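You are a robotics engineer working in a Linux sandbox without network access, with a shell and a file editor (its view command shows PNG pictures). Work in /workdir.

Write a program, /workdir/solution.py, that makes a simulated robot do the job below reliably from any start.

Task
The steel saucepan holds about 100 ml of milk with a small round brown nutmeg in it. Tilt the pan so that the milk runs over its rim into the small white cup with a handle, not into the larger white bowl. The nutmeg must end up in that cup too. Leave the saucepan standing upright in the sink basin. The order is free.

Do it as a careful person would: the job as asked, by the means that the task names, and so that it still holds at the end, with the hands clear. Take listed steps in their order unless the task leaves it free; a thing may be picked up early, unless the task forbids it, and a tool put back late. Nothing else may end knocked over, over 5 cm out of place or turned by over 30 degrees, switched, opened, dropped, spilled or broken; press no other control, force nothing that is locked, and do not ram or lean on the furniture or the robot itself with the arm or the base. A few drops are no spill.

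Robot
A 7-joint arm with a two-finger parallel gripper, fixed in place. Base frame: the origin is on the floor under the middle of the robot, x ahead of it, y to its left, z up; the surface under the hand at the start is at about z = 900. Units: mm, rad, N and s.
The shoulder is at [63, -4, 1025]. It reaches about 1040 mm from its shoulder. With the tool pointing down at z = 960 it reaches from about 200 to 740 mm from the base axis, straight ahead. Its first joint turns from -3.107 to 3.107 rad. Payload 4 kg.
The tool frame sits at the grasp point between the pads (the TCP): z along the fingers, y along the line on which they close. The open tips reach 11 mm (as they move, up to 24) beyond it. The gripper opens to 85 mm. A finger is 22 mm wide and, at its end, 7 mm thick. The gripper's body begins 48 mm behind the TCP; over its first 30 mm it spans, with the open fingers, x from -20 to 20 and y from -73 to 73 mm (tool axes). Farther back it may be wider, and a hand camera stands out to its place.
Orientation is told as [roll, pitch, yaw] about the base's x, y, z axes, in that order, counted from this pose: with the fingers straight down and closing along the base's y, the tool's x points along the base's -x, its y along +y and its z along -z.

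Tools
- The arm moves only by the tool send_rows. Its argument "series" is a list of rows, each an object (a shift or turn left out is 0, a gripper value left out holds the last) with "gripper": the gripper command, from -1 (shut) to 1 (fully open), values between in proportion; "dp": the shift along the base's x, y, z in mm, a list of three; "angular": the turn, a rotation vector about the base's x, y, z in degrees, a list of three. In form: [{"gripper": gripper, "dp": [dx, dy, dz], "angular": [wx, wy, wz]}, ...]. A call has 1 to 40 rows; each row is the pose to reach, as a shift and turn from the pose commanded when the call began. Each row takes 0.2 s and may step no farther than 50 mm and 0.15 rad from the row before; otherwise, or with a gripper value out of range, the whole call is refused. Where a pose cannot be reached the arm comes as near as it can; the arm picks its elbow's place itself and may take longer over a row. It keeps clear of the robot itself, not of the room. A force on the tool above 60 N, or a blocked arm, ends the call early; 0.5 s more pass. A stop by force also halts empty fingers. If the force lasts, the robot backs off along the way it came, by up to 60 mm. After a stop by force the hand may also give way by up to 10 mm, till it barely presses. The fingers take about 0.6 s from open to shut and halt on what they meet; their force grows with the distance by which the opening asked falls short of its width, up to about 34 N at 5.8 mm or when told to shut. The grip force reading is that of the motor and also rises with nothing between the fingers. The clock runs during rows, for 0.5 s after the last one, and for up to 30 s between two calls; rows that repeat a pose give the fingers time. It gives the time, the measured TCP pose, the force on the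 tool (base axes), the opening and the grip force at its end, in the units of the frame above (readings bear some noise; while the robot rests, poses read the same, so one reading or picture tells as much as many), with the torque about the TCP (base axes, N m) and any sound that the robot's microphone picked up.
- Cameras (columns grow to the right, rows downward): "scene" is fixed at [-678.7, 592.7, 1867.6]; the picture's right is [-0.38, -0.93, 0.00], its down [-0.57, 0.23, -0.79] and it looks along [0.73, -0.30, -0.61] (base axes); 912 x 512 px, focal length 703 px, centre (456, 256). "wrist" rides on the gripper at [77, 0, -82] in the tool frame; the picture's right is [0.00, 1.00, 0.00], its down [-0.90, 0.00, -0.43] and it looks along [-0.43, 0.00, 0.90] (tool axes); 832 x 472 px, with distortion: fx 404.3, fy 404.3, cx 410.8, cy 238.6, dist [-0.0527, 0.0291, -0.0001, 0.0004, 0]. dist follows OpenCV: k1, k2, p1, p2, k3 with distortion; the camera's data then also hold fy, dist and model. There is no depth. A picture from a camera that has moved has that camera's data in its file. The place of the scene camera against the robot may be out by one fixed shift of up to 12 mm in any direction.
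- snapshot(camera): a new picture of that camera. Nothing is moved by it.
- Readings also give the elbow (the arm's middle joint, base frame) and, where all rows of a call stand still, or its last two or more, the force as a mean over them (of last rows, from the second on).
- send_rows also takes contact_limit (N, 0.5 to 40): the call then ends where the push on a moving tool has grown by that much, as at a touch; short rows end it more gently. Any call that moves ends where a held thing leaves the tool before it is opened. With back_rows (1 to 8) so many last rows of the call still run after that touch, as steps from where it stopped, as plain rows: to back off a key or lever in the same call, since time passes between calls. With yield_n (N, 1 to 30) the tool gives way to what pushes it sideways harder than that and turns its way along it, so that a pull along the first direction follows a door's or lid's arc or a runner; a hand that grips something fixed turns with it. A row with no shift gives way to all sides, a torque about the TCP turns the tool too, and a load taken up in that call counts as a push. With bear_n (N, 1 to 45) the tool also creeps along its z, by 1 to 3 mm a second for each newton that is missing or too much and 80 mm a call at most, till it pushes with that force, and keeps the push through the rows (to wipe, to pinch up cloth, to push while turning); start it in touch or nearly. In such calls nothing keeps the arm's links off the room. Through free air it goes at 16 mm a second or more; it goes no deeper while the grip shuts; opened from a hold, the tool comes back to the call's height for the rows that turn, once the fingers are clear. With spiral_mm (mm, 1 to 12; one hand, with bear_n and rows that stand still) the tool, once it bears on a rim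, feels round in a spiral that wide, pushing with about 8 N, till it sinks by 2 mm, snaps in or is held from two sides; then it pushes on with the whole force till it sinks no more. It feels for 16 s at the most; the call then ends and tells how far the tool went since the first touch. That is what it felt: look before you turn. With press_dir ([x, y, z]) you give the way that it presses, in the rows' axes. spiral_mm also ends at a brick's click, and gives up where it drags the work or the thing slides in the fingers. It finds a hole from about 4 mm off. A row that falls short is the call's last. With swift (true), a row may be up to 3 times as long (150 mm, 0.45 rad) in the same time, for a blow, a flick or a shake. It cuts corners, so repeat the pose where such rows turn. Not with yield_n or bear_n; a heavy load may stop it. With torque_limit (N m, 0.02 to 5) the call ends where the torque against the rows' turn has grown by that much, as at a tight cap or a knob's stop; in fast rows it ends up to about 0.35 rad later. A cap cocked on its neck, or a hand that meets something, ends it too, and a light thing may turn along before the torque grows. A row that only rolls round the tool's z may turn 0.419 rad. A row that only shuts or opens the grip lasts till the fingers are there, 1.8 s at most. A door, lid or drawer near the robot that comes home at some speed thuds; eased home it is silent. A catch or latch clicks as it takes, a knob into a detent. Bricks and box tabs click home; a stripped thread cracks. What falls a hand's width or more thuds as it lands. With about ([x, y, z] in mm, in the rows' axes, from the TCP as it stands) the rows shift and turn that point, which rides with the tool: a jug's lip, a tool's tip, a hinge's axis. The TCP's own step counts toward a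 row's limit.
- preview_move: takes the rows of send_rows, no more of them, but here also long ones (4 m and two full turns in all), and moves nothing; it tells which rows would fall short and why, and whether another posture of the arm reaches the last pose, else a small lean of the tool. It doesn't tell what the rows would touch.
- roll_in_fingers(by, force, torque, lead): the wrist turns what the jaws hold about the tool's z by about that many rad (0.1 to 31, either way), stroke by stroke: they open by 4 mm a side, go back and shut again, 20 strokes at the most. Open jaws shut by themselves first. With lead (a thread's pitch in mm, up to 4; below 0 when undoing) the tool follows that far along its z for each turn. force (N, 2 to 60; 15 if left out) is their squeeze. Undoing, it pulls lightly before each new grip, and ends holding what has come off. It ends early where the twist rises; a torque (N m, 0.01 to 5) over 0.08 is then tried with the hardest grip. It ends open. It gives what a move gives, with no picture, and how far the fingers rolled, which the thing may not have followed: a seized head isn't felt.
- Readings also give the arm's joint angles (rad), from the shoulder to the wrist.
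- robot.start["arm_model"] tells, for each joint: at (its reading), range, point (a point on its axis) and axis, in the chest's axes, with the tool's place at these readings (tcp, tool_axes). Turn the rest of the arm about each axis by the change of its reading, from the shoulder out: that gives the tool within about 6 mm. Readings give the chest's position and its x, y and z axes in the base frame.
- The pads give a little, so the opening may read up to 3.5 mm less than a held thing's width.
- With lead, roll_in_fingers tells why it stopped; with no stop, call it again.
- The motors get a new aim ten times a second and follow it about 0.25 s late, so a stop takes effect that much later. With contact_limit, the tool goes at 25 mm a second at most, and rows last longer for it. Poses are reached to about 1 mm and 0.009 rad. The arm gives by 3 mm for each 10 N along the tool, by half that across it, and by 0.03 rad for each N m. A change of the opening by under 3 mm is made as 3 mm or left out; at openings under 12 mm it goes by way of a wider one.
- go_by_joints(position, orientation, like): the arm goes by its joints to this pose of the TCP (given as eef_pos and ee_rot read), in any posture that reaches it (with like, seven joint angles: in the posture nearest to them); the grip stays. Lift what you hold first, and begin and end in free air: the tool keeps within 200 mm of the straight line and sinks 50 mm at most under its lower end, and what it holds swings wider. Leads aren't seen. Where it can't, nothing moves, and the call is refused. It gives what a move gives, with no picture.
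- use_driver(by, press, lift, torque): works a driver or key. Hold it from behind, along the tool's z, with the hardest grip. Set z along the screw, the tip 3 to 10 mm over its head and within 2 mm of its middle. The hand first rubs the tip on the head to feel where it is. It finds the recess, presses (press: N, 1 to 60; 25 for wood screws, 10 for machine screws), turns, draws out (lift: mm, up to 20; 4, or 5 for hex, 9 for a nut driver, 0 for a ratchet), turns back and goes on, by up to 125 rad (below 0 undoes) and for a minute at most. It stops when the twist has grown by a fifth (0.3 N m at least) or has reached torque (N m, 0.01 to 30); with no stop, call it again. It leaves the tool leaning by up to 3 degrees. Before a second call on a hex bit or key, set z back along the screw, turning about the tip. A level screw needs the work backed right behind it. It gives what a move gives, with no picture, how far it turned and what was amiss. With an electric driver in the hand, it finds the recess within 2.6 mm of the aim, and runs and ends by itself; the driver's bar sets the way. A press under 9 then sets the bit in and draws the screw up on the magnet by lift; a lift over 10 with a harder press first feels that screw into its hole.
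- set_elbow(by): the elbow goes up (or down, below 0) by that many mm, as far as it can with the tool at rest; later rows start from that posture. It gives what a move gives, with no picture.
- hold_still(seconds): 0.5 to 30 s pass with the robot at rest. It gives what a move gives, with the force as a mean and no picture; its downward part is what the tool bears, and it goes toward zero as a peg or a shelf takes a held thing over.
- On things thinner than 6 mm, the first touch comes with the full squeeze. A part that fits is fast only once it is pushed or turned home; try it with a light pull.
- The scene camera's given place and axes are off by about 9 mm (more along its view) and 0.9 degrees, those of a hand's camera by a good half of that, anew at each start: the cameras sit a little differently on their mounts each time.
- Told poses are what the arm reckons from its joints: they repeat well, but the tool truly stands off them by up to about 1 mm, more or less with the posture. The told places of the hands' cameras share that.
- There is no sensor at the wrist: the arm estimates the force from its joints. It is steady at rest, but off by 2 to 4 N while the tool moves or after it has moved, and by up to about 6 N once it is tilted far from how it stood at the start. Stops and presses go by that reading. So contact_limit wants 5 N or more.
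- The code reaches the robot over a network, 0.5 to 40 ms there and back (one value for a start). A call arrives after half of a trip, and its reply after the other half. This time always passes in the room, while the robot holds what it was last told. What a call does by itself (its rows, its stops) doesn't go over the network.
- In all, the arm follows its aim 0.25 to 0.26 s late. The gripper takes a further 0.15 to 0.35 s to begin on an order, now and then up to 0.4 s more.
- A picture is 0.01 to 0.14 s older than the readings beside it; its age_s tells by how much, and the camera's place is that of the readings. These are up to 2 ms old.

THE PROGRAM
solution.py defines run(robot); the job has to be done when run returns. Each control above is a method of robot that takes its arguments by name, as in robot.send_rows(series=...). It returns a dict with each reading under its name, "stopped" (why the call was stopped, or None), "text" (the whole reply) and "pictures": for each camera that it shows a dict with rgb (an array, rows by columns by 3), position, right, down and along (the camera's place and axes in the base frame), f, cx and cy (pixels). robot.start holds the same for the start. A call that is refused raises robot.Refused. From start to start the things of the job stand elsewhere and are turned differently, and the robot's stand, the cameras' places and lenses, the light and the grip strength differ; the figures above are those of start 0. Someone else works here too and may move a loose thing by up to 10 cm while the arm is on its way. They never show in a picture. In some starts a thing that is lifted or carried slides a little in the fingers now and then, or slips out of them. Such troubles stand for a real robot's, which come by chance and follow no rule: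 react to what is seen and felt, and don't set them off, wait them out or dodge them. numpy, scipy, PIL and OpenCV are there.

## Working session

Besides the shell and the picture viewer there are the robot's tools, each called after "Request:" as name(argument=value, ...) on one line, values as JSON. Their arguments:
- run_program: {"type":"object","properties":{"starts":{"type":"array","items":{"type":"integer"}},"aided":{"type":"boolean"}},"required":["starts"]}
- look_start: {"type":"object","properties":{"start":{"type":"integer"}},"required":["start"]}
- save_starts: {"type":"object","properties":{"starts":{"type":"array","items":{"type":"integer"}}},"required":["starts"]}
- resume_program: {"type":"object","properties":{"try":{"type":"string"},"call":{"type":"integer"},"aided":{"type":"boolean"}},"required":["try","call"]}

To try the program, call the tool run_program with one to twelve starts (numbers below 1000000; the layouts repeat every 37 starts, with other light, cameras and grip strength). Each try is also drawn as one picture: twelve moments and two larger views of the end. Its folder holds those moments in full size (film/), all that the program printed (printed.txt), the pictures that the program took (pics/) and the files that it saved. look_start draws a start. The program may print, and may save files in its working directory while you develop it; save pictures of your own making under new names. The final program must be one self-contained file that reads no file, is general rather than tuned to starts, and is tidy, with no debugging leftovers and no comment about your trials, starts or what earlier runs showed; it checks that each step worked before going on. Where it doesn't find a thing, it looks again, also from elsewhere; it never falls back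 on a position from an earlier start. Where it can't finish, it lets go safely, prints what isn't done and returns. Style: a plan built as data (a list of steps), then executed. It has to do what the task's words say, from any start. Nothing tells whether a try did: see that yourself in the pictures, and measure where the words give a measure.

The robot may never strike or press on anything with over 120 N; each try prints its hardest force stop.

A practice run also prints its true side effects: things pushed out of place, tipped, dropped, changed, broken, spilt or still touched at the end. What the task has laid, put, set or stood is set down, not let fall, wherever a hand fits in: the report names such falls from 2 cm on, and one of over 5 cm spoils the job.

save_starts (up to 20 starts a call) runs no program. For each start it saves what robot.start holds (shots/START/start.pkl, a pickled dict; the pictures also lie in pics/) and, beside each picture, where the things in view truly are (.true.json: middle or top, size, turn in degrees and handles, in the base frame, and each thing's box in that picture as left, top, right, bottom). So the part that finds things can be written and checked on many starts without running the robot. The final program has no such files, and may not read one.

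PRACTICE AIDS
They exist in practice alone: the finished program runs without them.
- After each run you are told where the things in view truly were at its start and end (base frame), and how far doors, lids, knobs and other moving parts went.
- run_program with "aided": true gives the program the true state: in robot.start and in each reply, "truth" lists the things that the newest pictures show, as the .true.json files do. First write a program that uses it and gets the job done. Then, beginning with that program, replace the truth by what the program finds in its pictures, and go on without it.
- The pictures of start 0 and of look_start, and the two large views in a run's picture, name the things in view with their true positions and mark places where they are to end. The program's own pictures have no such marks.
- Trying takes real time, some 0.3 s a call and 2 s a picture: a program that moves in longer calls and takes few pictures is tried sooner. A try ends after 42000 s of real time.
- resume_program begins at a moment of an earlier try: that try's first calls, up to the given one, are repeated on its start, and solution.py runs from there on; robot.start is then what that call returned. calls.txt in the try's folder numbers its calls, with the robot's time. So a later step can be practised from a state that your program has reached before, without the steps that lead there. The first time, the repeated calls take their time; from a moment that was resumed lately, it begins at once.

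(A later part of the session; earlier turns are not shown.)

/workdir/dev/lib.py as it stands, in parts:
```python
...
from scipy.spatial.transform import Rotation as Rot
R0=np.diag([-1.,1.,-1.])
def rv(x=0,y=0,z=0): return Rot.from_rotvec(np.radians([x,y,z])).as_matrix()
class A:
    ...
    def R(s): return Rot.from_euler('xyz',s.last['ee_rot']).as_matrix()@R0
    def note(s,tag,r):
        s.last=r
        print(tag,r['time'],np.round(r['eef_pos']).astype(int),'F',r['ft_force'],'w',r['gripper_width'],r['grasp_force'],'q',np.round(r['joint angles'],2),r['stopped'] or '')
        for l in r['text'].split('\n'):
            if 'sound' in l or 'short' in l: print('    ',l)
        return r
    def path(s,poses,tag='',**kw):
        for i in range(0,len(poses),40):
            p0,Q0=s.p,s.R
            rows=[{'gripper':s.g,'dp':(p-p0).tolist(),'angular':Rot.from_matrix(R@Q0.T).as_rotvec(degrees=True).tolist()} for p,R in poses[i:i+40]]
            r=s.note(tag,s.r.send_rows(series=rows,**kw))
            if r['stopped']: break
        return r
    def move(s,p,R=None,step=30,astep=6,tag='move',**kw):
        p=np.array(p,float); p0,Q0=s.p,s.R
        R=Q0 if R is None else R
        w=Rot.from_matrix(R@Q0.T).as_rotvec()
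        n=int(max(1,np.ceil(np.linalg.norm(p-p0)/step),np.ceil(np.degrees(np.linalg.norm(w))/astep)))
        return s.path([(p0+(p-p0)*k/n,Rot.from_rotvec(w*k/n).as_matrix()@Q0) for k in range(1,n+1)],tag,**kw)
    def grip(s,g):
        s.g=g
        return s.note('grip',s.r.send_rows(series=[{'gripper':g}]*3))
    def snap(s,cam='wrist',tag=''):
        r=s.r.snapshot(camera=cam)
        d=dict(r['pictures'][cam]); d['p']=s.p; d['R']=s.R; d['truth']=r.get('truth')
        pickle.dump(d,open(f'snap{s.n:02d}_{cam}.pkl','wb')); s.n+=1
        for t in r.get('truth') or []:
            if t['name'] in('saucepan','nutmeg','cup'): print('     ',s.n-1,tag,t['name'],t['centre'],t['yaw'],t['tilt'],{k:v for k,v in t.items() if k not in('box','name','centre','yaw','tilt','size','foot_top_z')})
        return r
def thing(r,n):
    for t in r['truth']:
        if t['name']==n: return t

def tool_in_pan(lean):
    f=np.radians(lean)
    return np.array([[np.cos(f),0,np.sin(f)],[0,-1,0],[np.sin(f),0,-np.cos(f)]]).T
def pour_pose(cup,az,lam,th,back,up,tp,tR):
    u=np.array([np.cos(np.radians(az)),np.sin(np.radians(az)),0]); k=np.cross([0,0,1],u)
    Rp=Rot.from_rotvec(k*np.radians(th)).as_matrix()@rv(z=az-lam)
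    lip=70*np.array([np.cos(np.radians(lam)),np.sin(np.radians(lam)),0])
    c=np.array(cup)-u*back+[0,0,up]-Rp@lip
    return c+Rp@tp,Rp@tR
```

View /workdir/dev/m.png

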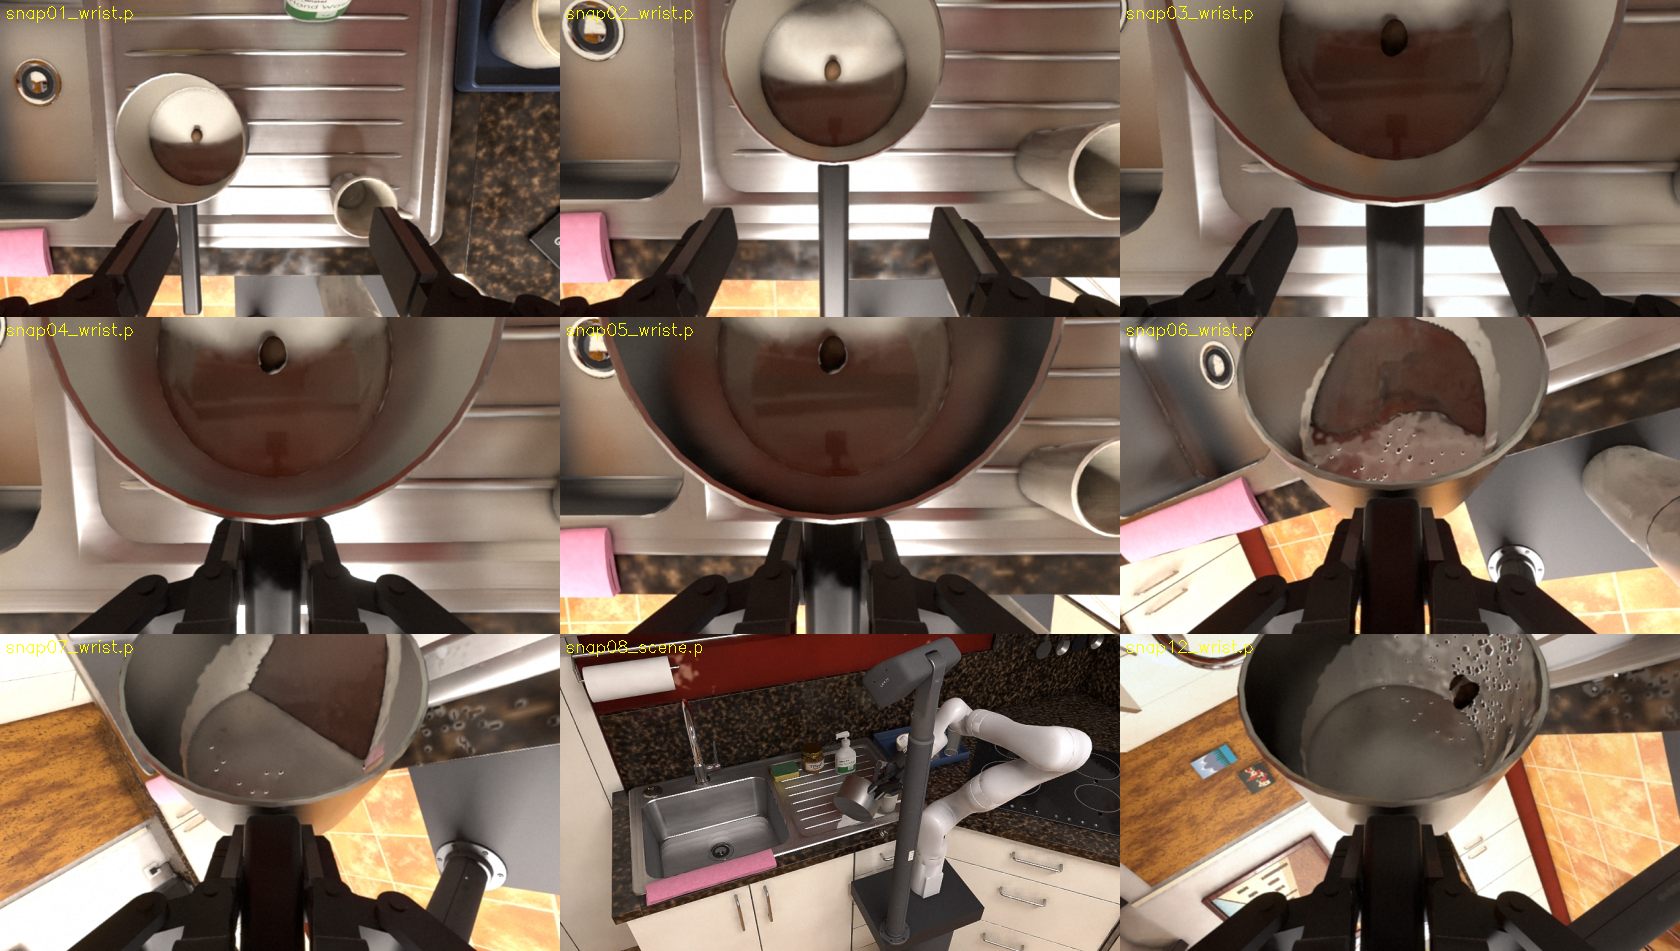

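```bash
cd /workdir; cat > dev/cam.py <<'E'
import numpy as np,cv2,pickle
def proj(c,P):
    P=np.asarray(P,float)-c['position']; x=P@c['right']/(P@c['along']); y=P@c['down']/(P@c['along'])
    d=c.get('dist',np.zeros(5)); r2=x*x+y*y; k=1+d[0]*r2+d[1]*r2*r2
    return np.stack([c['f']*(x*k+2*d[2]*x*y+d[3]*(r2+2*x*x))+c['cx'],c.get('fy',c['f'])*(y*k+d[2]*(r2+2*y*y)+2*d[3]*x*y)+c['cy']],-1)
E
python3 - <<'E'
import sys; sys.path.insert(0,'dev')
from cam import *
a=pickle.load(open('runs/004_start0/snap01_wrist.pkl','rb'))
b=pickle.load(open('shots/6/start.pkl','rb'))['pictures']['scene']
c=pickle.load(open('runs/005_start0/snap06_wrist.pkl','rb'))
def crop(c,x,y,w,h,k,g=0.55):
    im=c['rgb'][y:y+h,x:x+w,::-1]; im=((im/255.)**g*255).astype(np.uint8)
    return cv2.resize(im,None,fx=k,fy=k,interpolation=cv2.INTER_CUBIC)
o=np.vstack([np.hstack([crop(a,320,100,240,160,3),crop(c,290,200,240,160,3)]),crop(b,345,255,288,100,5)])
cv2.imwrite('dev/m.png',o)
for z in(950,960,970,980): print(z,proj(b,[[260,169,z],[400,169,z],[260,191,z],[470,110,z]]).round(1).tolist())
print(b['position'])
E
```

```text
950 [[337.6, 341.5], [457.2, 337.3], [339.1, 328.5], [522.7, 372.3]]
960 [[336.7, 335.3], [457.2, 331.2], [338.3, 322.3], [523.2, 366.1]]
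970 [[335.8, 329.0], [457.2, 324.9], [337.4, 316.1], [523.7, 359.7]]
980 [[334.9, 322.6], [457.2, 318.5], [336.5, 309.7], [524.3, 353.2]]
[ 369.2 -427.2 1530.8]
```

View /workdir/dev/m.png

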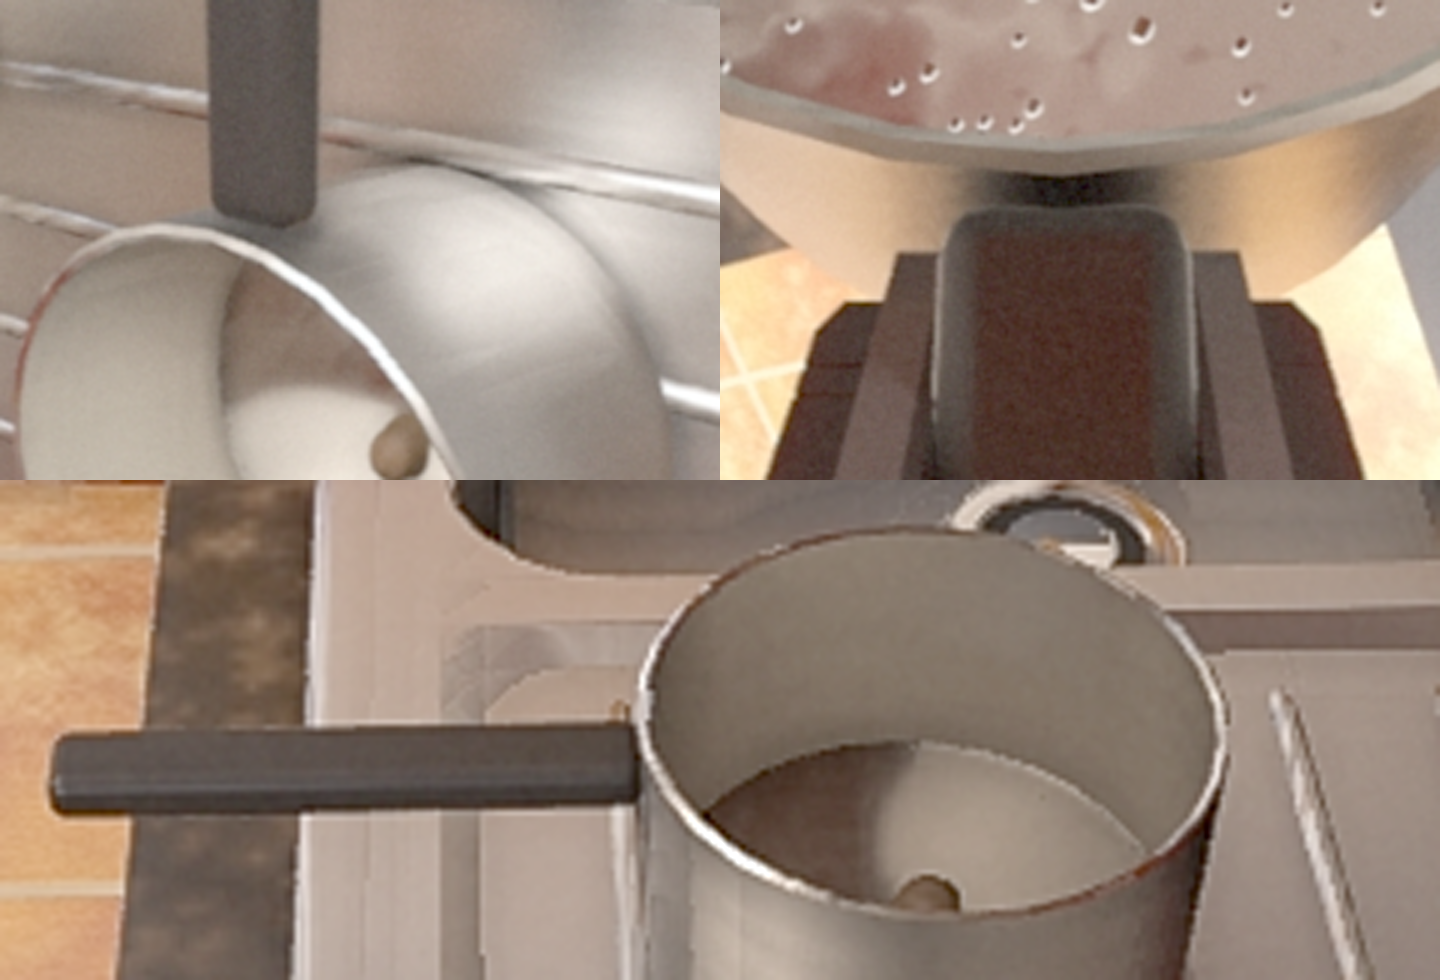

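```bash
cd /workdir; python3 - <<'E'
s=open('dev/lib.py').read()
s=s.replace("R0=np.diag","LOG=open('log.txt','w')\ndef print(*a):\n    LOG.write(' '.join(str(x) for x in a)+'\\n'); LOG.flush()\nR0=np.diag",1)
open('dev/lib.py','w').write(s)
E
cat > dev/e3.py <<'E'
def rel(a,tag):
    r=a.snap(); t=thing(r,'saucepan')
    d=a.R.T@(np.array(t['centre'])-a.p)
    print('REL',tag,a.last['time'],d.round(1),'tilt',t['tilt'],'w',a.last['gripper_width'],a.last['grasp_force'],a.last['ft_force'])
def run(robot):
    a=A(robot)
    pan=np.array(thing(robot.start,'saucepan')['centre'])+[70,0,40]
    tR=tool_in_pan(18); tp=np.array([-85,0,-19.])
    r=robot.go_by_joints(position=[pan[0]-30,pan[1]-50,1160],orientation=Rot.from_matrix(tR@R0).as_euler('xyz').tolist(),like=[-0.2,0,0,1.6,0,1.3,0]); a.note('gbj',r)
    t=thing(a.snap(),'saucepan'); print('REL pan',t['centre'],t['yaw'])
    a.move(pan+tp+[-10,0,90],tR)
    t=thing(a.snap(),'saucepan'); print('REL pan',t['centre'],t['yaw'])
    Y=rv(z=t['yaw']+180); pan=np.array(t['centre'])+Y@[70,0,40]; tR=Y@tR
    a.g=0.0
    a.move(pan+Y@(tp+[-10,0,90]),tR)
    a.move(pan+Y@(tp+[-10,0,0]),tR,step=15)
    a.grip(-0.35); rel(a,'open')
    a.move(pan+Y@(tp+[2,0,0]),tR,step=3); rel(a,'pushed')
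    a.grip(-1); rel(a,'shut')
    a.move(a.p+[0,0,10],step=2); rel(a,'10')
    a.move(a.p+[0,0,80],step=8); rel(a,'90')
    p=a.p
    a.move(p+[-80,-40,30],rv(x=20)@tR,step=12,astep=3); rel(a,'m1')
    a.move(p+[0,0,-40],tR,step=12,astep=3); rel(a,'m2')
    a.move(p+[60,250,-40],tR,step=20,astep=3); rel(a,'m3')
    a.move(p+[0,0,-40],tR,step=20,astep=3); rel(a,'m4')
    a.move(p+[0,0,-89],tR,step=5); a.grip(0); a.move(p+[-20,0,0])
E
cat dev/lib.py dev/e3.py > solution.py
```

```text
(no output)
```

Request:
run_program(starts=[0,1,2,3], aided=true)

```text
start 0: the program ran to its end; ended at 40 s after 27 calls; force stops 0; side effects: none; picture: runs/006_start0/film.png
truly, at the start (base frame, mm): saucepan middle [300.0, 230.0, 940.0], turned 180.0 degrees; cup middle [290.0, 15.0, 935.0], turned -104.0 degrees; sink bowl inside top [440.0, 590.0, 732.0], turned -90.0 degrees; nutmeg middle [372.0, 230.0, 913.0], turned -90.0 degrees; soap dispenser pump middle [540.0, 90.0, 1058.0], slid to -0.0 (shut 0.0, open 13.0); lid middle [600.0, 190.0, 984.0], turned -90.0 degrees; soap dispenser middle [540.0, 80.0, 968.0], turned -90.0 degrees; honey jar middle [600.0, 190.0, 944.0], turned -90.0 degrees; sponge middle [600.0, 300.0, 916.0]; tap spout middle [597.0, 590.0, 1174.0], turned to 0.0 degrees (shut 0.0, open 60.0)
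truly, at the end (base frame, mm): saucepan middle [301.0, 230.0, 940.0], turned 180.0 degrees; cup middle [290.0, 15.0, 935.0], turned -104.0 degrees; sink bowl inside top [440.0, 590.0, 732.0], turned -90.0 degrees; nutmeg middle [374.0, 219.0, 913.0], turned -96.0 degrees; soap dispenser middle [540.0, 80.0, 968.0], turned -90.0 degrees; lid middle [600.0, 190.0, 984.0], turned -90.0 degrees; honey jar middle [600.0, 190.0, 944.0], turned -90.0 degrees; sponge middle [600.0, 300.0, 916.0]; cutlery drawer middle [373.0, 16.0, 767.0], slid to 0.0 (shut 0.0, open 343.0); pink cloth middle [202.0, 629.0, 908.0], its own corners [[172.0, 810.0, 903.0], [175.0, 452.0, 903.0], [175.0, 451.0, 909.0], [175.0, 804.0, 909.0]], 60% lying open
truly, parts that move: soap dispenser pump slides from 0 (shut) to 13 (open) mm: -0 at the start, -0 to -0 on the way, -0 at the end; tap spout turns from 0 (shut) to 60 (open) degrees: 0 at the start, 0 to 0 on the way, 0 at the end; cutlery drawer slides from 0 (shut) to 343 (open) mm: 0 at the start, 0 to 0 on the way, 0 at the end; second drawer slides from 0 (shut) to 343 (open) mm: 0 at the start, 0 to 0 on the way, 0 at the end; tap lever turns from 0 (shut) to 40 (open) degrees: 0 at the start, 0 to 0 on the way, 0 at the end

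start 1: the program ran to its end; ended at 37 s after 27 calls; force stops 1, the hardest at 70 N; side effects: saucepan was let fall 5 cm into its place; picture: runs/006_start1/film.png
truly, at the start (base frame, mm): saucepan middle [300.0, 130.0, 940.0], turned -180.0 degrees; cup middle [339.0, -36.0, 935.0], turned -51.0 degrees; sink bowl inside top [440.0, 490.0, 732.0], turned -90.0 degrees; nutmeg middle [371.0, 130.0, 913.0], turned -90.0 degrees; soap dispenser pump middle [540.0, -10.0, 1058.0], slid to -0.0 (shut 0.0, open 13.0); lid middle [600.0, 90.0, 984.0], turned -90.0 degrees; soap dispenser middle [540.0, -20.0, 968.0], turned -90.0 degrees; honey jar middle [600.0, 90.0, 944.0], turned -90.0 degrees; sponge middle [600.0, 200.0, 916.0]; bowl middle [500.0, -271.0, 949.0], turned -90.0 degrees
truly, at the end (base frame, mm): saucepan middle [305.0, 153.0, 940.0], turned 170.0 degrees; cup middle [339.0, -36.0, 935.0], turned -51.0 degrees; sink bowl inside top [440.0, 490.0, 732.0], turned -90.0 degrees; nutmeg middle [385.0, 175.0, 910.0], turned 68.0 degrees; soap dispenser pump middle [540.0, -10.0, 1058.0], slid to -0.0 (shut 0.0, open 13.0); soap dispenser middle [540.0, -20.0, 968.0], turned -90.0 degrees; lid middle [600.0, 90.0, 984.0], turned -90.0 degrees; honey jar middle [600.0, 90.0, 944.0], turned -90.0 degrees; sponge middle [600.0, 200.0, 916.0]; cutlery drawer middle [373.0, -84.0, 767.0], slid to 0.0 (shut 0.0, open 343.0); pink cloth middle [202.0, 529.0, 908.0], its own corners [[172.0, 710.0, 903.0], [175.0, 352.0, 903.0], [175.0, 351.0, 909.0], [174.0, 704.0, 909.0]], 60% lying open
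truly, parts that move: soap dispenser pump slides from 0 (shut) to 13 (open) mm: -0 at the start, -0 to -0 on the way, -0 at the end; cutlery drawer slides from 0 (shut) to 343 (open) mm: 0 at the start, 0 to 0 on the way, 0 at the end; second drawer slides from 0 (shut) to 343 (open) mm: 0 at the start, 0 to 0 on the way, 0 at the end; tap spout turns from 0 (shut) to 60 (open) degrees: 0 at the start, 0 to 0 on the way, 0 at the end; tap lever turns from 0 (shut) to 40 (open) degrees: 0 at the start, 0 to 0 on the way, 0 at the end

start 2: the program ran to its end; ended at 38 s after 27 calls; force stops 0; side effects: none; picture: runs/006_start2/film.png
truly, at the start (base frame, mm): saucepan middle [350.0, 180.0, 940.0], turned 180.0 degrees; cup middle [316.0, 36.0, 935.0], turned 145.0 degrees; sink bowl inside top [490.0, 540.0, 732.0], turned -90.0 degrees; nutmeg middle [422.0, 180.0, 913.0], turned -90.0 degrees; pink cloth middle [252.0, 579.0, 908.0], its own corners [[222.0, 760.0, 903.0], [225.0, 402.0, 903.0], [225.0, 401.0, 909.0], [224.0, 754.0, 909.0]], 60% lying open
truly, at the end (base frame, mm): saucepan middle [351.0, 180.0, 940.0], turned -180.0 degrees; cup middle [316.0, 36.0, 935.0], turned 145.0 degrees; sink bowl inside top [490.0, 540.0, 732.0], turned -90.0 degrees; nutmeg middle [422.0, 171.0, 913.0], turned -94.0 degrees; soap dispenser pump middle [590.0, 40.0, 1058.0], slid to -0.0 (shut 0.0, open 13.0); soap dispenser middle [590.0, 30.0, 968.0], turned -90.0 degrees; lid middle [650.0, 140.0, 984.0], turned -90.0 degrees; honey jar middle [650.0, 140.0, 944.0], turned -90.0 degrees; sponge middle [650.0, 250.0, 916.0]; cutlery drawer middle [423.0, -34.0, 767.0], slid to 0.0 (shut 0.0, open 343.0); pink cloth middle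 [252.0, 579.0, 908.0], its own corners [[222.0, 760.0, 903.0], [225.0, 402.0, 903.0], [225.0, 401.0, 909.0], [224.0, 754.0, 909.0]], 60% lying open
truly, parts that move: soap dispenser pump slides from 0 (shut) to 13 (open) mm: -0 at the start, -0 to -0 on the way, -0 at the end; cutlery drawer slides from 0 (shut) to 343 (open) mm: 0 at the start, 0 to 0 on the way, 0 at the end; second drawer slides from 0 (shut) to 343 (open) mm: 0 at the start, 0 to 0 on the way, 0 at the end; tap spout turns from 0 (shut) to 60 (open) degrees: 0 at the start, 0 to 0 on the way, 0 at the end; tap lever turns from 0 (shut) to 40 (open) degrees: 0 at the start, 0 to 0 on the way, 0 at the end

start 3: the program ran to its end; ended at 40 s after 27 calls; force stops 0; side effects: none; picture: runs/006_start3/film.png
truly, at the start (base frame, mm): saucepan middle [400.0, 130.0, 940.0], turned 180.0 degrees; cup middle [536.0, -40.0, 935.0], turned -10.0 degrees; sink bowl inside top [540.0, 490.0, 732.0], turned -90.0 degrees; nutmeg middle [471.0, 130.0, 913.0], turned -90.0 degrees; soap dispenser pump middle [640.0, -10.0, 1058.0], slid to -0.0 (shut 0.0, open 13.0); lid middle [700.0, 90.0, 984.0], turned -90.0 degrees; soap dispenser middle [640.0, -20.0, 968.0], turned -90.0 degrees; honey jar middle [700.0, 90.0, 944.0], turned -90.0 degrees; sponge middle [700.0, 200.0, 916.0]; tap spout middle [697.0, 490.0, 1174.0], turned to 0.0 degrees (shut 0.0, open 60.0)
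truly, at the end (base frame, mm): saucepan middle [400.0, 131.0, 940.0], turned -180.0 degrees; cup middle [536.0, -40.0, 935.0], turned -10.0 degrees; sink bowl inside top [540.0, 490.0, 732.0], turned -90.0 degrees; nutmeg middle [472.0, 120.0, 913.0], turned -94.0 degrees; soap dispenser pump middle [640.0, -10.0, 1058.0], slid to -0.0 (shut 0.0, open 13.0); soap dispenser middle [640.0, -20.0, 968.0], turned -90.0 degrees; lid middle [700.0, 90.0, 984.0], turned -90.0 degrees; honey jar middle [700.0, 90.0, 944.0], turned -90.0 degrees; sponge middle [700.0, 200.0, 916.0]; pink cloth middle [302.0, 529.0, 908.0], its own corners [[272.0, 710.0, 903.0], [275.0, 352.0, 903.0], [275.0, 351.0, 909.0], [274.0, 704.0, 909.0]], 60% lying open
truly, parts that move: soap dispenser pump slides from 0 (shut) to 13 (open) mm: -0 at the start, -0 to -0 on the way, -0 at the end; tap spout turns from 0 (shut) to 60 (open) degrees: 0 at the start, 0 to 0 on the way, 0 at the end; tap lever turns from 0 (shut) to 40 (open) degrees: 0 at the start, 0 to 0 on the way, 0 at the end
```

```bash
cd /workdir; for d in $(ls -d runs/* | tail -4); do echo $d; grep -h -e REL -e stopped $d/log.txt; done
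```

```text
runs/006_start0
REL pan [300.0, 230.0, 940.0] 180.0
REL pan [300.0, 230.0, 940.0] 180.0
REL open 15.9 [17.9  0.5 27.9] tilt 0 w 28.1 0.0 [-0.2, 1.5, 1.1]
REL pushed 17.5 [ 5.8 -0.6 23.6] tilt 0 w 28.1 0.0 [0.1, 1.9, 1.4]
REL shut 19.1 [ 5.7  0.2 23.7] tilt 0 w 21.6 33.6 [0.9, 2.3, 0.4]
REL 10 20.6 [ 5.4 -0.  23.6] tilt 0 w 21.6 33.6 [0.6, 1.2, -5.3]
REL 90 23.4 [ 5.7  0.4 23.8] tilt 0 w 21.6 33.8 [-0.2, 1.8, -4.2]
REL m1 25.5 [ 6.2 -0.3 23.6] tilt 20 w 21.6 33.9 [0.7, 0.9, -2.9]
REL m2 28.1 [ 5.8  0.1 24.1] tilt 0 w 21.6 33.5 [0.2, 1.0, -3.0]
REL m3 31.3 [ 5.2  0.  23.9] tilt 0 w 21.6 34.4 [0.4, 0.0, -4.6]
REL m4 34.5 [ 5.8  0.2 23.2] tilt 1 w 21.6 33.5 [-0.6, 1.2, -3.7]
runs/006_start1
REL pan [300.0, 130.0, 940.0] -180.0
REL pan [300.0, 130.0, 940.0] -180.0
REL open 14.6 [17.6 -0.1 27.6] tilt 0 w 27.5 0.0 [0.3, -1.3, -1.5]
REL pushed 16.2 [ 6.7 -0.5 23.7] tilt 0 w 27.5 0.1 [-1.8, 1.1, -1.1]
REL shut 17.7 [ 6.8 -0.3 23.7] tilt 0 w 21.6 35.9 [-3.2, 1.6, 0.9]
REL 10 19.2 [ 6.9 -0.4 23.6] tilt 0 w 21.6 35.7 [-1.2, 0.9, -6.5]
move 21.5 [ 287  130 1045] F [-1.4, 1.6, -2.2] w 0.0 28.9 q [ 0.   -0.34 -0.52  2.13 -0.01  1.02 -0.51] stopped in row 10: the held thing left the tool; the commanded pose is now the measured one
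REL 90 21.5 [-20.6  -9.5 103.6] tilt 0 w 0.0 28.9 [-1.4, 1.6, -2.2]
REL m1 23.6 [ 44.2  -0.3 165.6] tilt 0 w 0.0 29.3 [-0.1, 1.2, -2.5]
REL m2 26.2 [-7.4 -9.7 65.2] tilt 0 w 0.0 28.7 [-1.4, 0.1, -2.3]
REL m3 29.3 [-63.6 240.8  48.6] tilt 0 w 0.0 29.0 [-1.0, -0.1, -1.4]
REL m4 32.4 [-6.8 -8.4 65.5] tilt 0 w 0.0 29.5 [-1.5, 1.5, -2.3]
move 34.5 [ 290  132 1000] F [-2.1, 0.8, 4.0] w 0.0 29.5 q [-0.12 -0.32 -0.66  2.28 -0.01  0.81 -0.54] stopped in row 8: the force on the tool passed its limit at 70 N (the readings are from after the stop); the commanded pose is now the measured one
runs/006_start2
REL pan [350.0, 180.0, 940.0] 180.0
REL pan [350.0, 180.0, 940.0] 180.0
REL open 13.8 [17.3  0.2 28.1] tilt 0 w 27.9 0.1 [0.0, -0.1, 1.1]
REL pushed 15.4 [ 5.6 -0.4 23.4] tilt 0 w 27.9 0.1 [-1.5, 0.2, 0.0]
REL shut 17.0 [ 6.7 -0.4 23.7] tilt 0 w 21.6 41.7 [-2.2, -0.9, -0.9]
REL 10 18.6 [ 5.7  0.6 24.2] tilt 0 w 21.6 41.8 [0.4, 0.5, -5.5]
REL 90 21.3 [ 5.8 -0.2 23.5] tilt 0 w 21.6 42.0 [-1.5, -0.3, -7.9]
REL m1 23.7 [ 6.2  0.  24.1] tilt 20 w 21.6 41.5 [1.0, 0.0, -5.6]
REL m2 26.4 [ 5.8  0.4 24.1] tilt 0 w 21.6 41.9 [-1.0, -1.4, -5.8]
REL m3 29.6 [ 7.2  0.8 23.2] tilt 0 w 21.6 41.9 [0.6, -1.4, -6.2]
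REL m4 32.8 [ 6.3  0.2 23.5] tilt 1 w 21.6 41.7 [0.2, 0.5, -6.3]
runs/006_start3
REL pan [400.0, 130.0, 940.0] 180.0
REL pan [400.0, 130.0, 940.0] 180.0
REL open 15.4 [17.4 -0.2 28.1] tilt 0 w 28.1 0.1 [1.1, 2.8, 1.9]
REL pushed 16.9 [ 6.3  0.1 23.5] tilt 0 w 28.1 0.1 [-0.9, 1.4, 1.4]
REL shut 18.6 [ 6.4  0.1 23.6] tilt 0 w 21.4 34.1 [-0.1, 2.3, 1.8]
REL 10 20.2 [ 6.4  0.6 23.5] tilt 0 w 21.4 33.8 [0.6, 2.0, -5.4]
REL 90 22.9 [ 6.6  0.1 24. ] tilt 0 w 21.4 33.7 [1.5, 2.6, -2.4]
REL m1 25.0 [ 6.4 -0.1 23.9] tilt 20 w 21.4 33.9 [2.3, 2.9, -5.9]
REL m2 27.7 [ 6.2  0.2 23.9] tilt 0 w 21.4 34.4 [-0.6, 1.4, -4.1]
REL m3 30.9 [ 6.4  0.2 24.1] tilt 0 w 21.4 33.6 [-0.3, 1.7, -3.4]
REL m4 34.1 [ 6.4  0.1 23.2] tilt 0 w 21.4 33.6 [0.1, 1.3, -4.5]
```

```bash
cd /workdir; cat > dev/e4.py <<'E'
def rel(a,tag,cup=None):
    r=a.snap(); t=thing(r,'saucepan'); n=thing(r,'nutmeg')
    d=a.R.T@(np.array(t['centre'])-a.p)
    print('REL',tag,a.n-1,a.last['time'],d.round(1),'tilt',t['tilt'],'w',a.last['gripper_width'],'nut',None if n is None or cup is None else (np.array(n['centre'])-cup).round(0),np.round(a.last['joint angles'],2),a.last['elbow'])
def run(robot):
    a=A(robot)
    pan=np.array(thing(robot.start,'saucepan')['centre'])+[70,0,40]
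    sink=np.array([pan[0]+70,pan[1]+360,732])
    tR=tool_in_pan(18); tp=np.array([-86,0,-19.])
    r=robot.go_by_joints(position=[pan[0]-30,pan[1]-100,1160],orientation=Rot.from_matrix(tR@R0).as_euler('xyz').tolist(),like=[-0.2,0,0,1.6,0,1.3,0]); a.note('gbj',r)
    r=a.snap(); t=thing(r,'cup') or thing(robot.start,'cup'); y=np.radians(t['yaw']); cup=np.array([t['centre'][0]-15.5*np.cos(y),t['centre'][1]-15.5*np.sin(y),971])
    a.g=0.0
    a.move(pan+tp+[-10,0,90],tR)
    a.move(pan+tp+[-10,0,0],tR,step=15)
    a.grip(-0.35)
    a.move(pan+tp+[4,0,0],tR,step=3)
    a.grip(-1); rel(a,'shut')
    a.move(a.p+[0,0,10],step=2)
    if a.move(a.p+[0,0,70],step=6)['stopped']: return
    rel(a,'up')
    far=cup[0]-pan[0]>20
    az,lam=(-70,-65) if far else (-100,-75)
    P=lambda th,b,u:pour_pose(cup,az,lam,th,b,u,tp,tR)
    Y=rv(z=35 if far else 0)
    a.move(cup+[0,0,90]+Y@(np.array([62,140,0])+tp),Y@tR,step=12,astep=3); rel(a,'look')
    a.move(*P(20,50,85),step=12,astep=3)
    a.move(*P(50,22,24),step=8,astep=2); rel(a,50,cup)
    for lo,hi in ((50,70),(70,85),(85,90),(90,95),(95,100),(100,110)):
        a.path([P(th,np.interp(th,[50,70,90],[18,16,16]),np.interp(th,[50,70,90],[22,13,8])) for th in np.arange(lo+1,hi+.1,1)],'pour%d'%lo); rel(a,hi,cup)
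        if hi in(70,100): a.snap('scene')
    a.path([P(th,np.interp(th,[0,50],[50,18]),np.interp(th,[0,50,110],[100,40,12])) for th in np.arange(106,-1,-4)],'back'); rel(a,'back',cup)
    Rs=rv(z=70); c=sink+Rs@[60,0,0]+[-20,0,0]
    a.move(np.array([pan[0]+30,pan[1]+100,1080])+rv(z=30)@tp,rv(z=30)@tR,step=20,astep=4)
    a.move(np.array([c[0],c[1],1010])+Rs@tp,Rs@tR,step=20,astep=4); rel(a,'sink')
    a.move(c+[0,0,100]+Rs@tp,Rs@tR,step=15); rel(a,'low')
    a.move(a.p-[0,0,35],step=2,contact_limit=6); rel(a,'down')
    a.grip(0.3); a.move(a.p-Rs@tR[:,2]*60); a.grip(1); a.snap()
    a.move([a.p[0]-40,a.p[1]-40,1000]); a.move([cup[0]-30,cup[1]+100,1150],tR); a.move([cup[0]-55,cup[1],1100],tR);rel(a,'end',cup)
E
cat dev/lib.py dev/e4.py > solution.py
```

```text
(no output)
```

Request:
run_program(starts=[0,3], aided=true)

```text
start 0: the program crashed; ended at 31 s after 20 calls; force stops 0; side effects: saucepan tipped; saucepan is still touched; picture: runs/007_start0/film.png
truly, at the start (base frame, mm): saucepan middle [300.0, 230.0, 940.0], turned 180.0 degrees; cup middle [290.0, 15.0, 935.0], turned -104.0 degrees; sink bowl inside top [440.0, 590.0, 732.0], turned -90.0 degrees; nutmeg middle [372.0, 230.0, 913.0], turned -90.0 degrees; soap dispenser pump middle [540.0, 90.0, 1058.0], slid to -0.0 (shut 0.0, open 13.0); lid middle [600.0, 190.0, 984.0], turned -90.0 degrees; soap dispenser middle [540.0, 80.0, 968.0], turned -90.0 degrees; honey jar middle [600.0, 190.0, 944.0], turned -90.0 degrees; sponge middle [600.0, 300.0, 916.0]; tap spout middle [597.0, 590.0, 1174.0], turned to 0.0 degrees (shut 0.0, open 60.0)
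truly, at the end (base frame, mm): saucepan middle [243.0, 154.0, 1035.0], turned 168.0 degrees; cup middle [290.0, 15.0, 935.0], turned -104.0 degrees; sink bowl inside top [440.0, 590.0, 732.0], turned -90.0 degrees; soap dispenser pump middle [540.0, 90.0, 1058.0], slid to -0.0 (shut 0.0, open 13.0); soap dispenser middle [540.0, 80.0, 968.0], turned -90.0 degrees; cutlery drawer middle [373.0, 16.0, 767.0], slid to 0.0 (shut 0.0, open 343.0); lid middle [600.0, 190.0, 984.0], turned -90.0 degrees; honey jar middle [600.0, 190.0, 944.0], turned -90.0 degrees; bowl middle [500.0, -171.0, 949.0], turned -90.0 degrees; sponge middle [600.0, 300.0, 916.0]
truly, parts that move: soap dispenser pump slides from 0 (shut) to 13 (open) mm: -0 at the start, -0 to -0 on the way, -0 at the end; tap spout turns from 0 (shut) to 60 (open) degrees: 0 at the start, 0 to 0 on the way, 0 at the end; cutlery drawer slides from 0 (shut) to 343 (open) mm: 0 at the start, 0 to 0 on the way, 0 at the end; second drawer slides from 0 (shut) to 343 (open) mm: 0 at the start, 0 to 0 on the way, 0 at the end
Traceback (most recent call last):
  File "solution.py", line 86, in run
    a.path([P(th,np.interp(th,[50,70,90],[18,16,16]),np.interp(th,[50,70,90],[22,13,8])) for th in np.arange(lo+1,hi+.1,1)],'pour%d'%lo); rel(a,hi,cup)
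    ~~~~~~^^^^^^^^^^^^^^^^^^^^^^^^^^^^^^^^^^^^^^^^^^^^^^^^^^^^^^^^^^^^^^^^^^^^^^^^^^^^^^^^^^^^^^^^^^^^^^^^^^^^^^^^^^^^^^^^^^^^^^^^^^^^^^
  File "solution.py", line 26, in path
    r=s.note(tag,s.r.send_rows(series=rows,**kw))
                 ~~~~~~~~~~~~~^^^^^^^^^^^^^^^^^^
Refused: row 1 steps farther than a row can; nothing moved

start 3: the program ran to its end; ended at 74 s after 47 calls; force stops 0; side effects: spilled 33 ml or g; something was spilt; picture: runs/007_start3/film.png
truly, at the start (base frame, mm): saucepan middle [400.0, 130.0, 940.0], turned 180.0 degrees; cup middle [536.0, -40.0, 935.0], turned -10.0 degrees; sink bowl inside top [540.0, 490.0, 732.0], turned -90.0 degrees; nutmeg middle [471.0, 130.0, 913.0], turned -90.0 degrees; soap dispenser pump middle [640.0, -10.0, 1058.0], slid to -0.0 (shut 0.0, open 13.0); lid middle [700.0, 90.0, 984.0], turned -90.0 degrees; soap dispenser middle [640.0, -20.0, 968.0], turned -90.0 degrees; honey jar middle [700.0, 90.0, 944.0], turned -90.0 degrees; sponge middle [700.0, 200.0, 916.0]; tap spout middle [697.0, 490.0, 1174.0], turned to 0.0 degrees (shut 0.0, open 60.0)
truly, at the end (base frame, mm): saucepan middle [518.0, 477.0, 772.0], turned -109.0 degrees; cup middle [536.0, -40.0, 935.0], turned -10.0 degrees; sink bowl inside top [540.0, 490.0, 732.0], turned -90.0 degrees; soap dispenser pump middle [640.0, -10.0, 1058.0], slid to -0.0 (shut 0.0, open 13.0); soap dispenser middle [640.0, -20.0, 968.0], turned -90.0 degrees; lid middle [700.0, 90.0, 984.0], turned -90.0 degrees; bowl middle [600.0, -271.0, 949.0], turned -90.0 degrees; honey jar middle [700.0, 90.0, 944.0], turned -90.0 degrees; sponge middle [700.0, 200.0, 916.0]; draining tray middle [660.0, -355.0, 917.0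], turned -90.0 degrees
truly, parts that move: soap dispenser pump slides from 0 (shut) to 13 (open) mm: -0 at the start, -0 to -0 on the way, -0 at the end; tap spout turns from 0 (shut) to 60 (open) degrees: 0 at the start, 0 to 0 on the way, 0 at the end; tap lever turns from 0 (shut) to 40 (open) degrees: 0 at the start, 0 to 0 on the way, 0 at the end
```

```bash
cd /workdir; for d in $(ls -d runs/* | tail -2); do echo $d; grep -h -e REL -e stopped -e short $d/log.txt; done
```

```text
runs/007_start0
REL shut 1 17.1 [ 6.2 -0.2 24.8] tilt 0 w 21.6 nut None [ 0.14  0.1  -0.96  2.16  0.5   0.83 -1.42] [95.9, -2.9, 1444.1]
REL up 2 21.8 [ 3.4 -0.4 28.5] tilt 9 w 21.6 nut None [ 0.07 -0.09 -0.89  1.98  0.22  1.04 -1.06] [19.9, -10.2, 1444.0]
REL look 3 23.6 [ 3.8 -0.3 28.6] tilt 9 w 21.6 nut None [ 0.05 -0.29 -0.66  2.09  0.04  1.04 -0.73] [-64.0, -13.1, 1427.1]
REL 50 4 29.8 [ 3.4  0.1 28.3] tilt 53 w 21.6 nut None [ 0.38 -0.74  0.35  2.53 -0.54  0.84 -0.36] [-198.0, -109.9, 1338.0]
     out of reach, approached as far as the arm can: row 1 (row 1: joint 4 at its end (1 is at the shoulder); short by 4.0 mm and 0.017 rad)
REL 70 5 30.6 [ 3.3 -0.4 28.4] tilt 53 w 21.6 nut None [ 0.39 -0.74  0.37  2.53 -0.54  0.85 -0.35] [-196.9, -111.9, 1337.8]
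runs/007_start3
REL shut 1 16.5 [ 5.7  0.1 23.9] tilt 0 w 21.4 nut None [ 0.15  0.05 -0.36  2.17  0.27  0.66 -0.7 ] [79.0, -2.9, 1444.9]
REL up 2 21.1 [ 5.3  0.3 24.6] tilt 0 w 21.4 nut None [ 0.14 -0.06 -0.34  1.99  0.15  0.94 -0.55] [32.2, -10.0, 1445.0]
REL look 3 24.0 [ 4.3 -0.  26.3] tilt 5 w 21.4 nut None [ 0.03 -0.03  0.    1.96 -0.2   0.96  0.67] [47.1, -6.1, 1444.9]
REL 50 4 31.0 [ 5.2 -0.1 26.4] tilt 52 w 21.4 nut [-34.  87. -11.] [-0.37  0.25  0.16  1.8  -0.71  1.52  0.51] [156.9, -43.0, 1431.9]
REL 70 5 35.6 [ 4.8  0.6 25.7] tilt 72 w 21.4 nut [-35.  92.   5.] [-0.53  0.5   0.16  1.67 -0.83  1.83  0.59] [232.9, -108.0, 1393.0]
REL 85 7 39.1 [ 5.3  0.  25.5] tilt 87 w 21.4 nut [-34.  88.  21.] [-0.8   0.69 -0.16  1.58 -0.84  1.89  0.47] [242.0, -196.1, 1349.8]
REL 90 8 40.7 [ 4.8 -0.3 25.3] tilt 92 w 21.4 nut [-34.  86.  28.] [-0.9   0.78 -0.32  1.54 -0.81  1.88  0.39] [238.0, -232.0, 1327.0]
REL 95 9 42.2 [ 4.8  0.  25.4] tilt 97 w 21.4 nut [-34.  84.  34.] [-0.97  0.85 -0.44  1.52 -0.8   1.87  0.33] [233.1, -263.0, 1304.1]
REL 100 10 43.7 [ 4.4  0.  25.7] tilt 102 w 21.4 nut [-31.  78.  40.] [-1.03  0.94 -0.55  1.5  -0.79  1.86  0.26] [228.0, -294.2, 1274.9]
REL 110 12 46.3 [ 4.9  0.3 25.8] tilt 112 w 21.4 nut None [-1.1   1.1  -0.68  1.46 -0.78  1.86  0.15] [222.9, -335.8, 1220.0]
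REL back 13 52.2 [ 4.8  0.2 25.7] tilt 6 w 21.4 nut None [-0.83 -0.17 -0.95  1.96 -0.12  0.99 -0.17] [3.0, 50.1, 1439.0]
REL sink 14 58.4 [ 4.7  0.  26.8] tilt 5 w 21.4 nut None [ 0.3   0.84 -1.    1.13  0.67  1.17  0.05] [359.1, 85.1, 1308.0]
REL low 15 61.5 [ 4.8 -0.1 26.7] tilt 5 w 21.4 nut None [ 0.3   1.04 -0.87  1.36  0.84  0.81 -0.07] [406.0, 101.0, 1242.1]
move 63.7 [511 465 802] F [1.7, 2.1, -1.3] w 21.4 33.6 q [ 0.31  1.05 -0.85  1.38  0.86  0.76 -0.09] stopped in row 9: the force on the tool changed by as much as was asked; the commanded pose now lies on the row's line, as far along as the tool got
REL down 16 63.7 [ 5.5  0.1 26. ] tilt 3 w 21.4 nut None [ 0.31  1.05 -0.85  1.38  0.86  0.76 -0.09] [408.2, 101.9, 1237.9]
REL end 18 74.4 [ -50.4 -513.3  329.4] tilt 0 w 84.6 nut None [-0.96  0.04 -0.85  1.71 -0.01  1.09  0.12] [61.1, -14.0, 1445.0]
```

```bash
cd /workdir; python3 - <<'E'
import sys; sys.path.insert(0,'dev')
from cam import *
L=lambda n:pickle.load(open(f'runs/007_start3/snap{n}.pkl','rb'))
def g(im): return ((im[:,:,::-1]/255.)**0.7*255).astype(np.uint8)
def sc(n):
    c=L(n); u,v=proj(c,[520,-20,1000]).astype(int)
    return cv2.resize(g(c['rgb'])[v-62:v+63,u-110:u+110],(560,318),interpolation=cv2.INTER_CUBIC)
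w=lambda n:cv2.resize(g(L(n)['rgb']),(560,318),interpolation=cv2.INTER_AREA)
cv2.imwrite('dev/m.png',np.vstack([np.hstack([w('03_wrist'),w('05_wrist'),w('08_wrist')]),np.hstack([sc('06_scene'),sc('11_scene'),w('18_wrist')])]))
E
```

```text
(no output)
```

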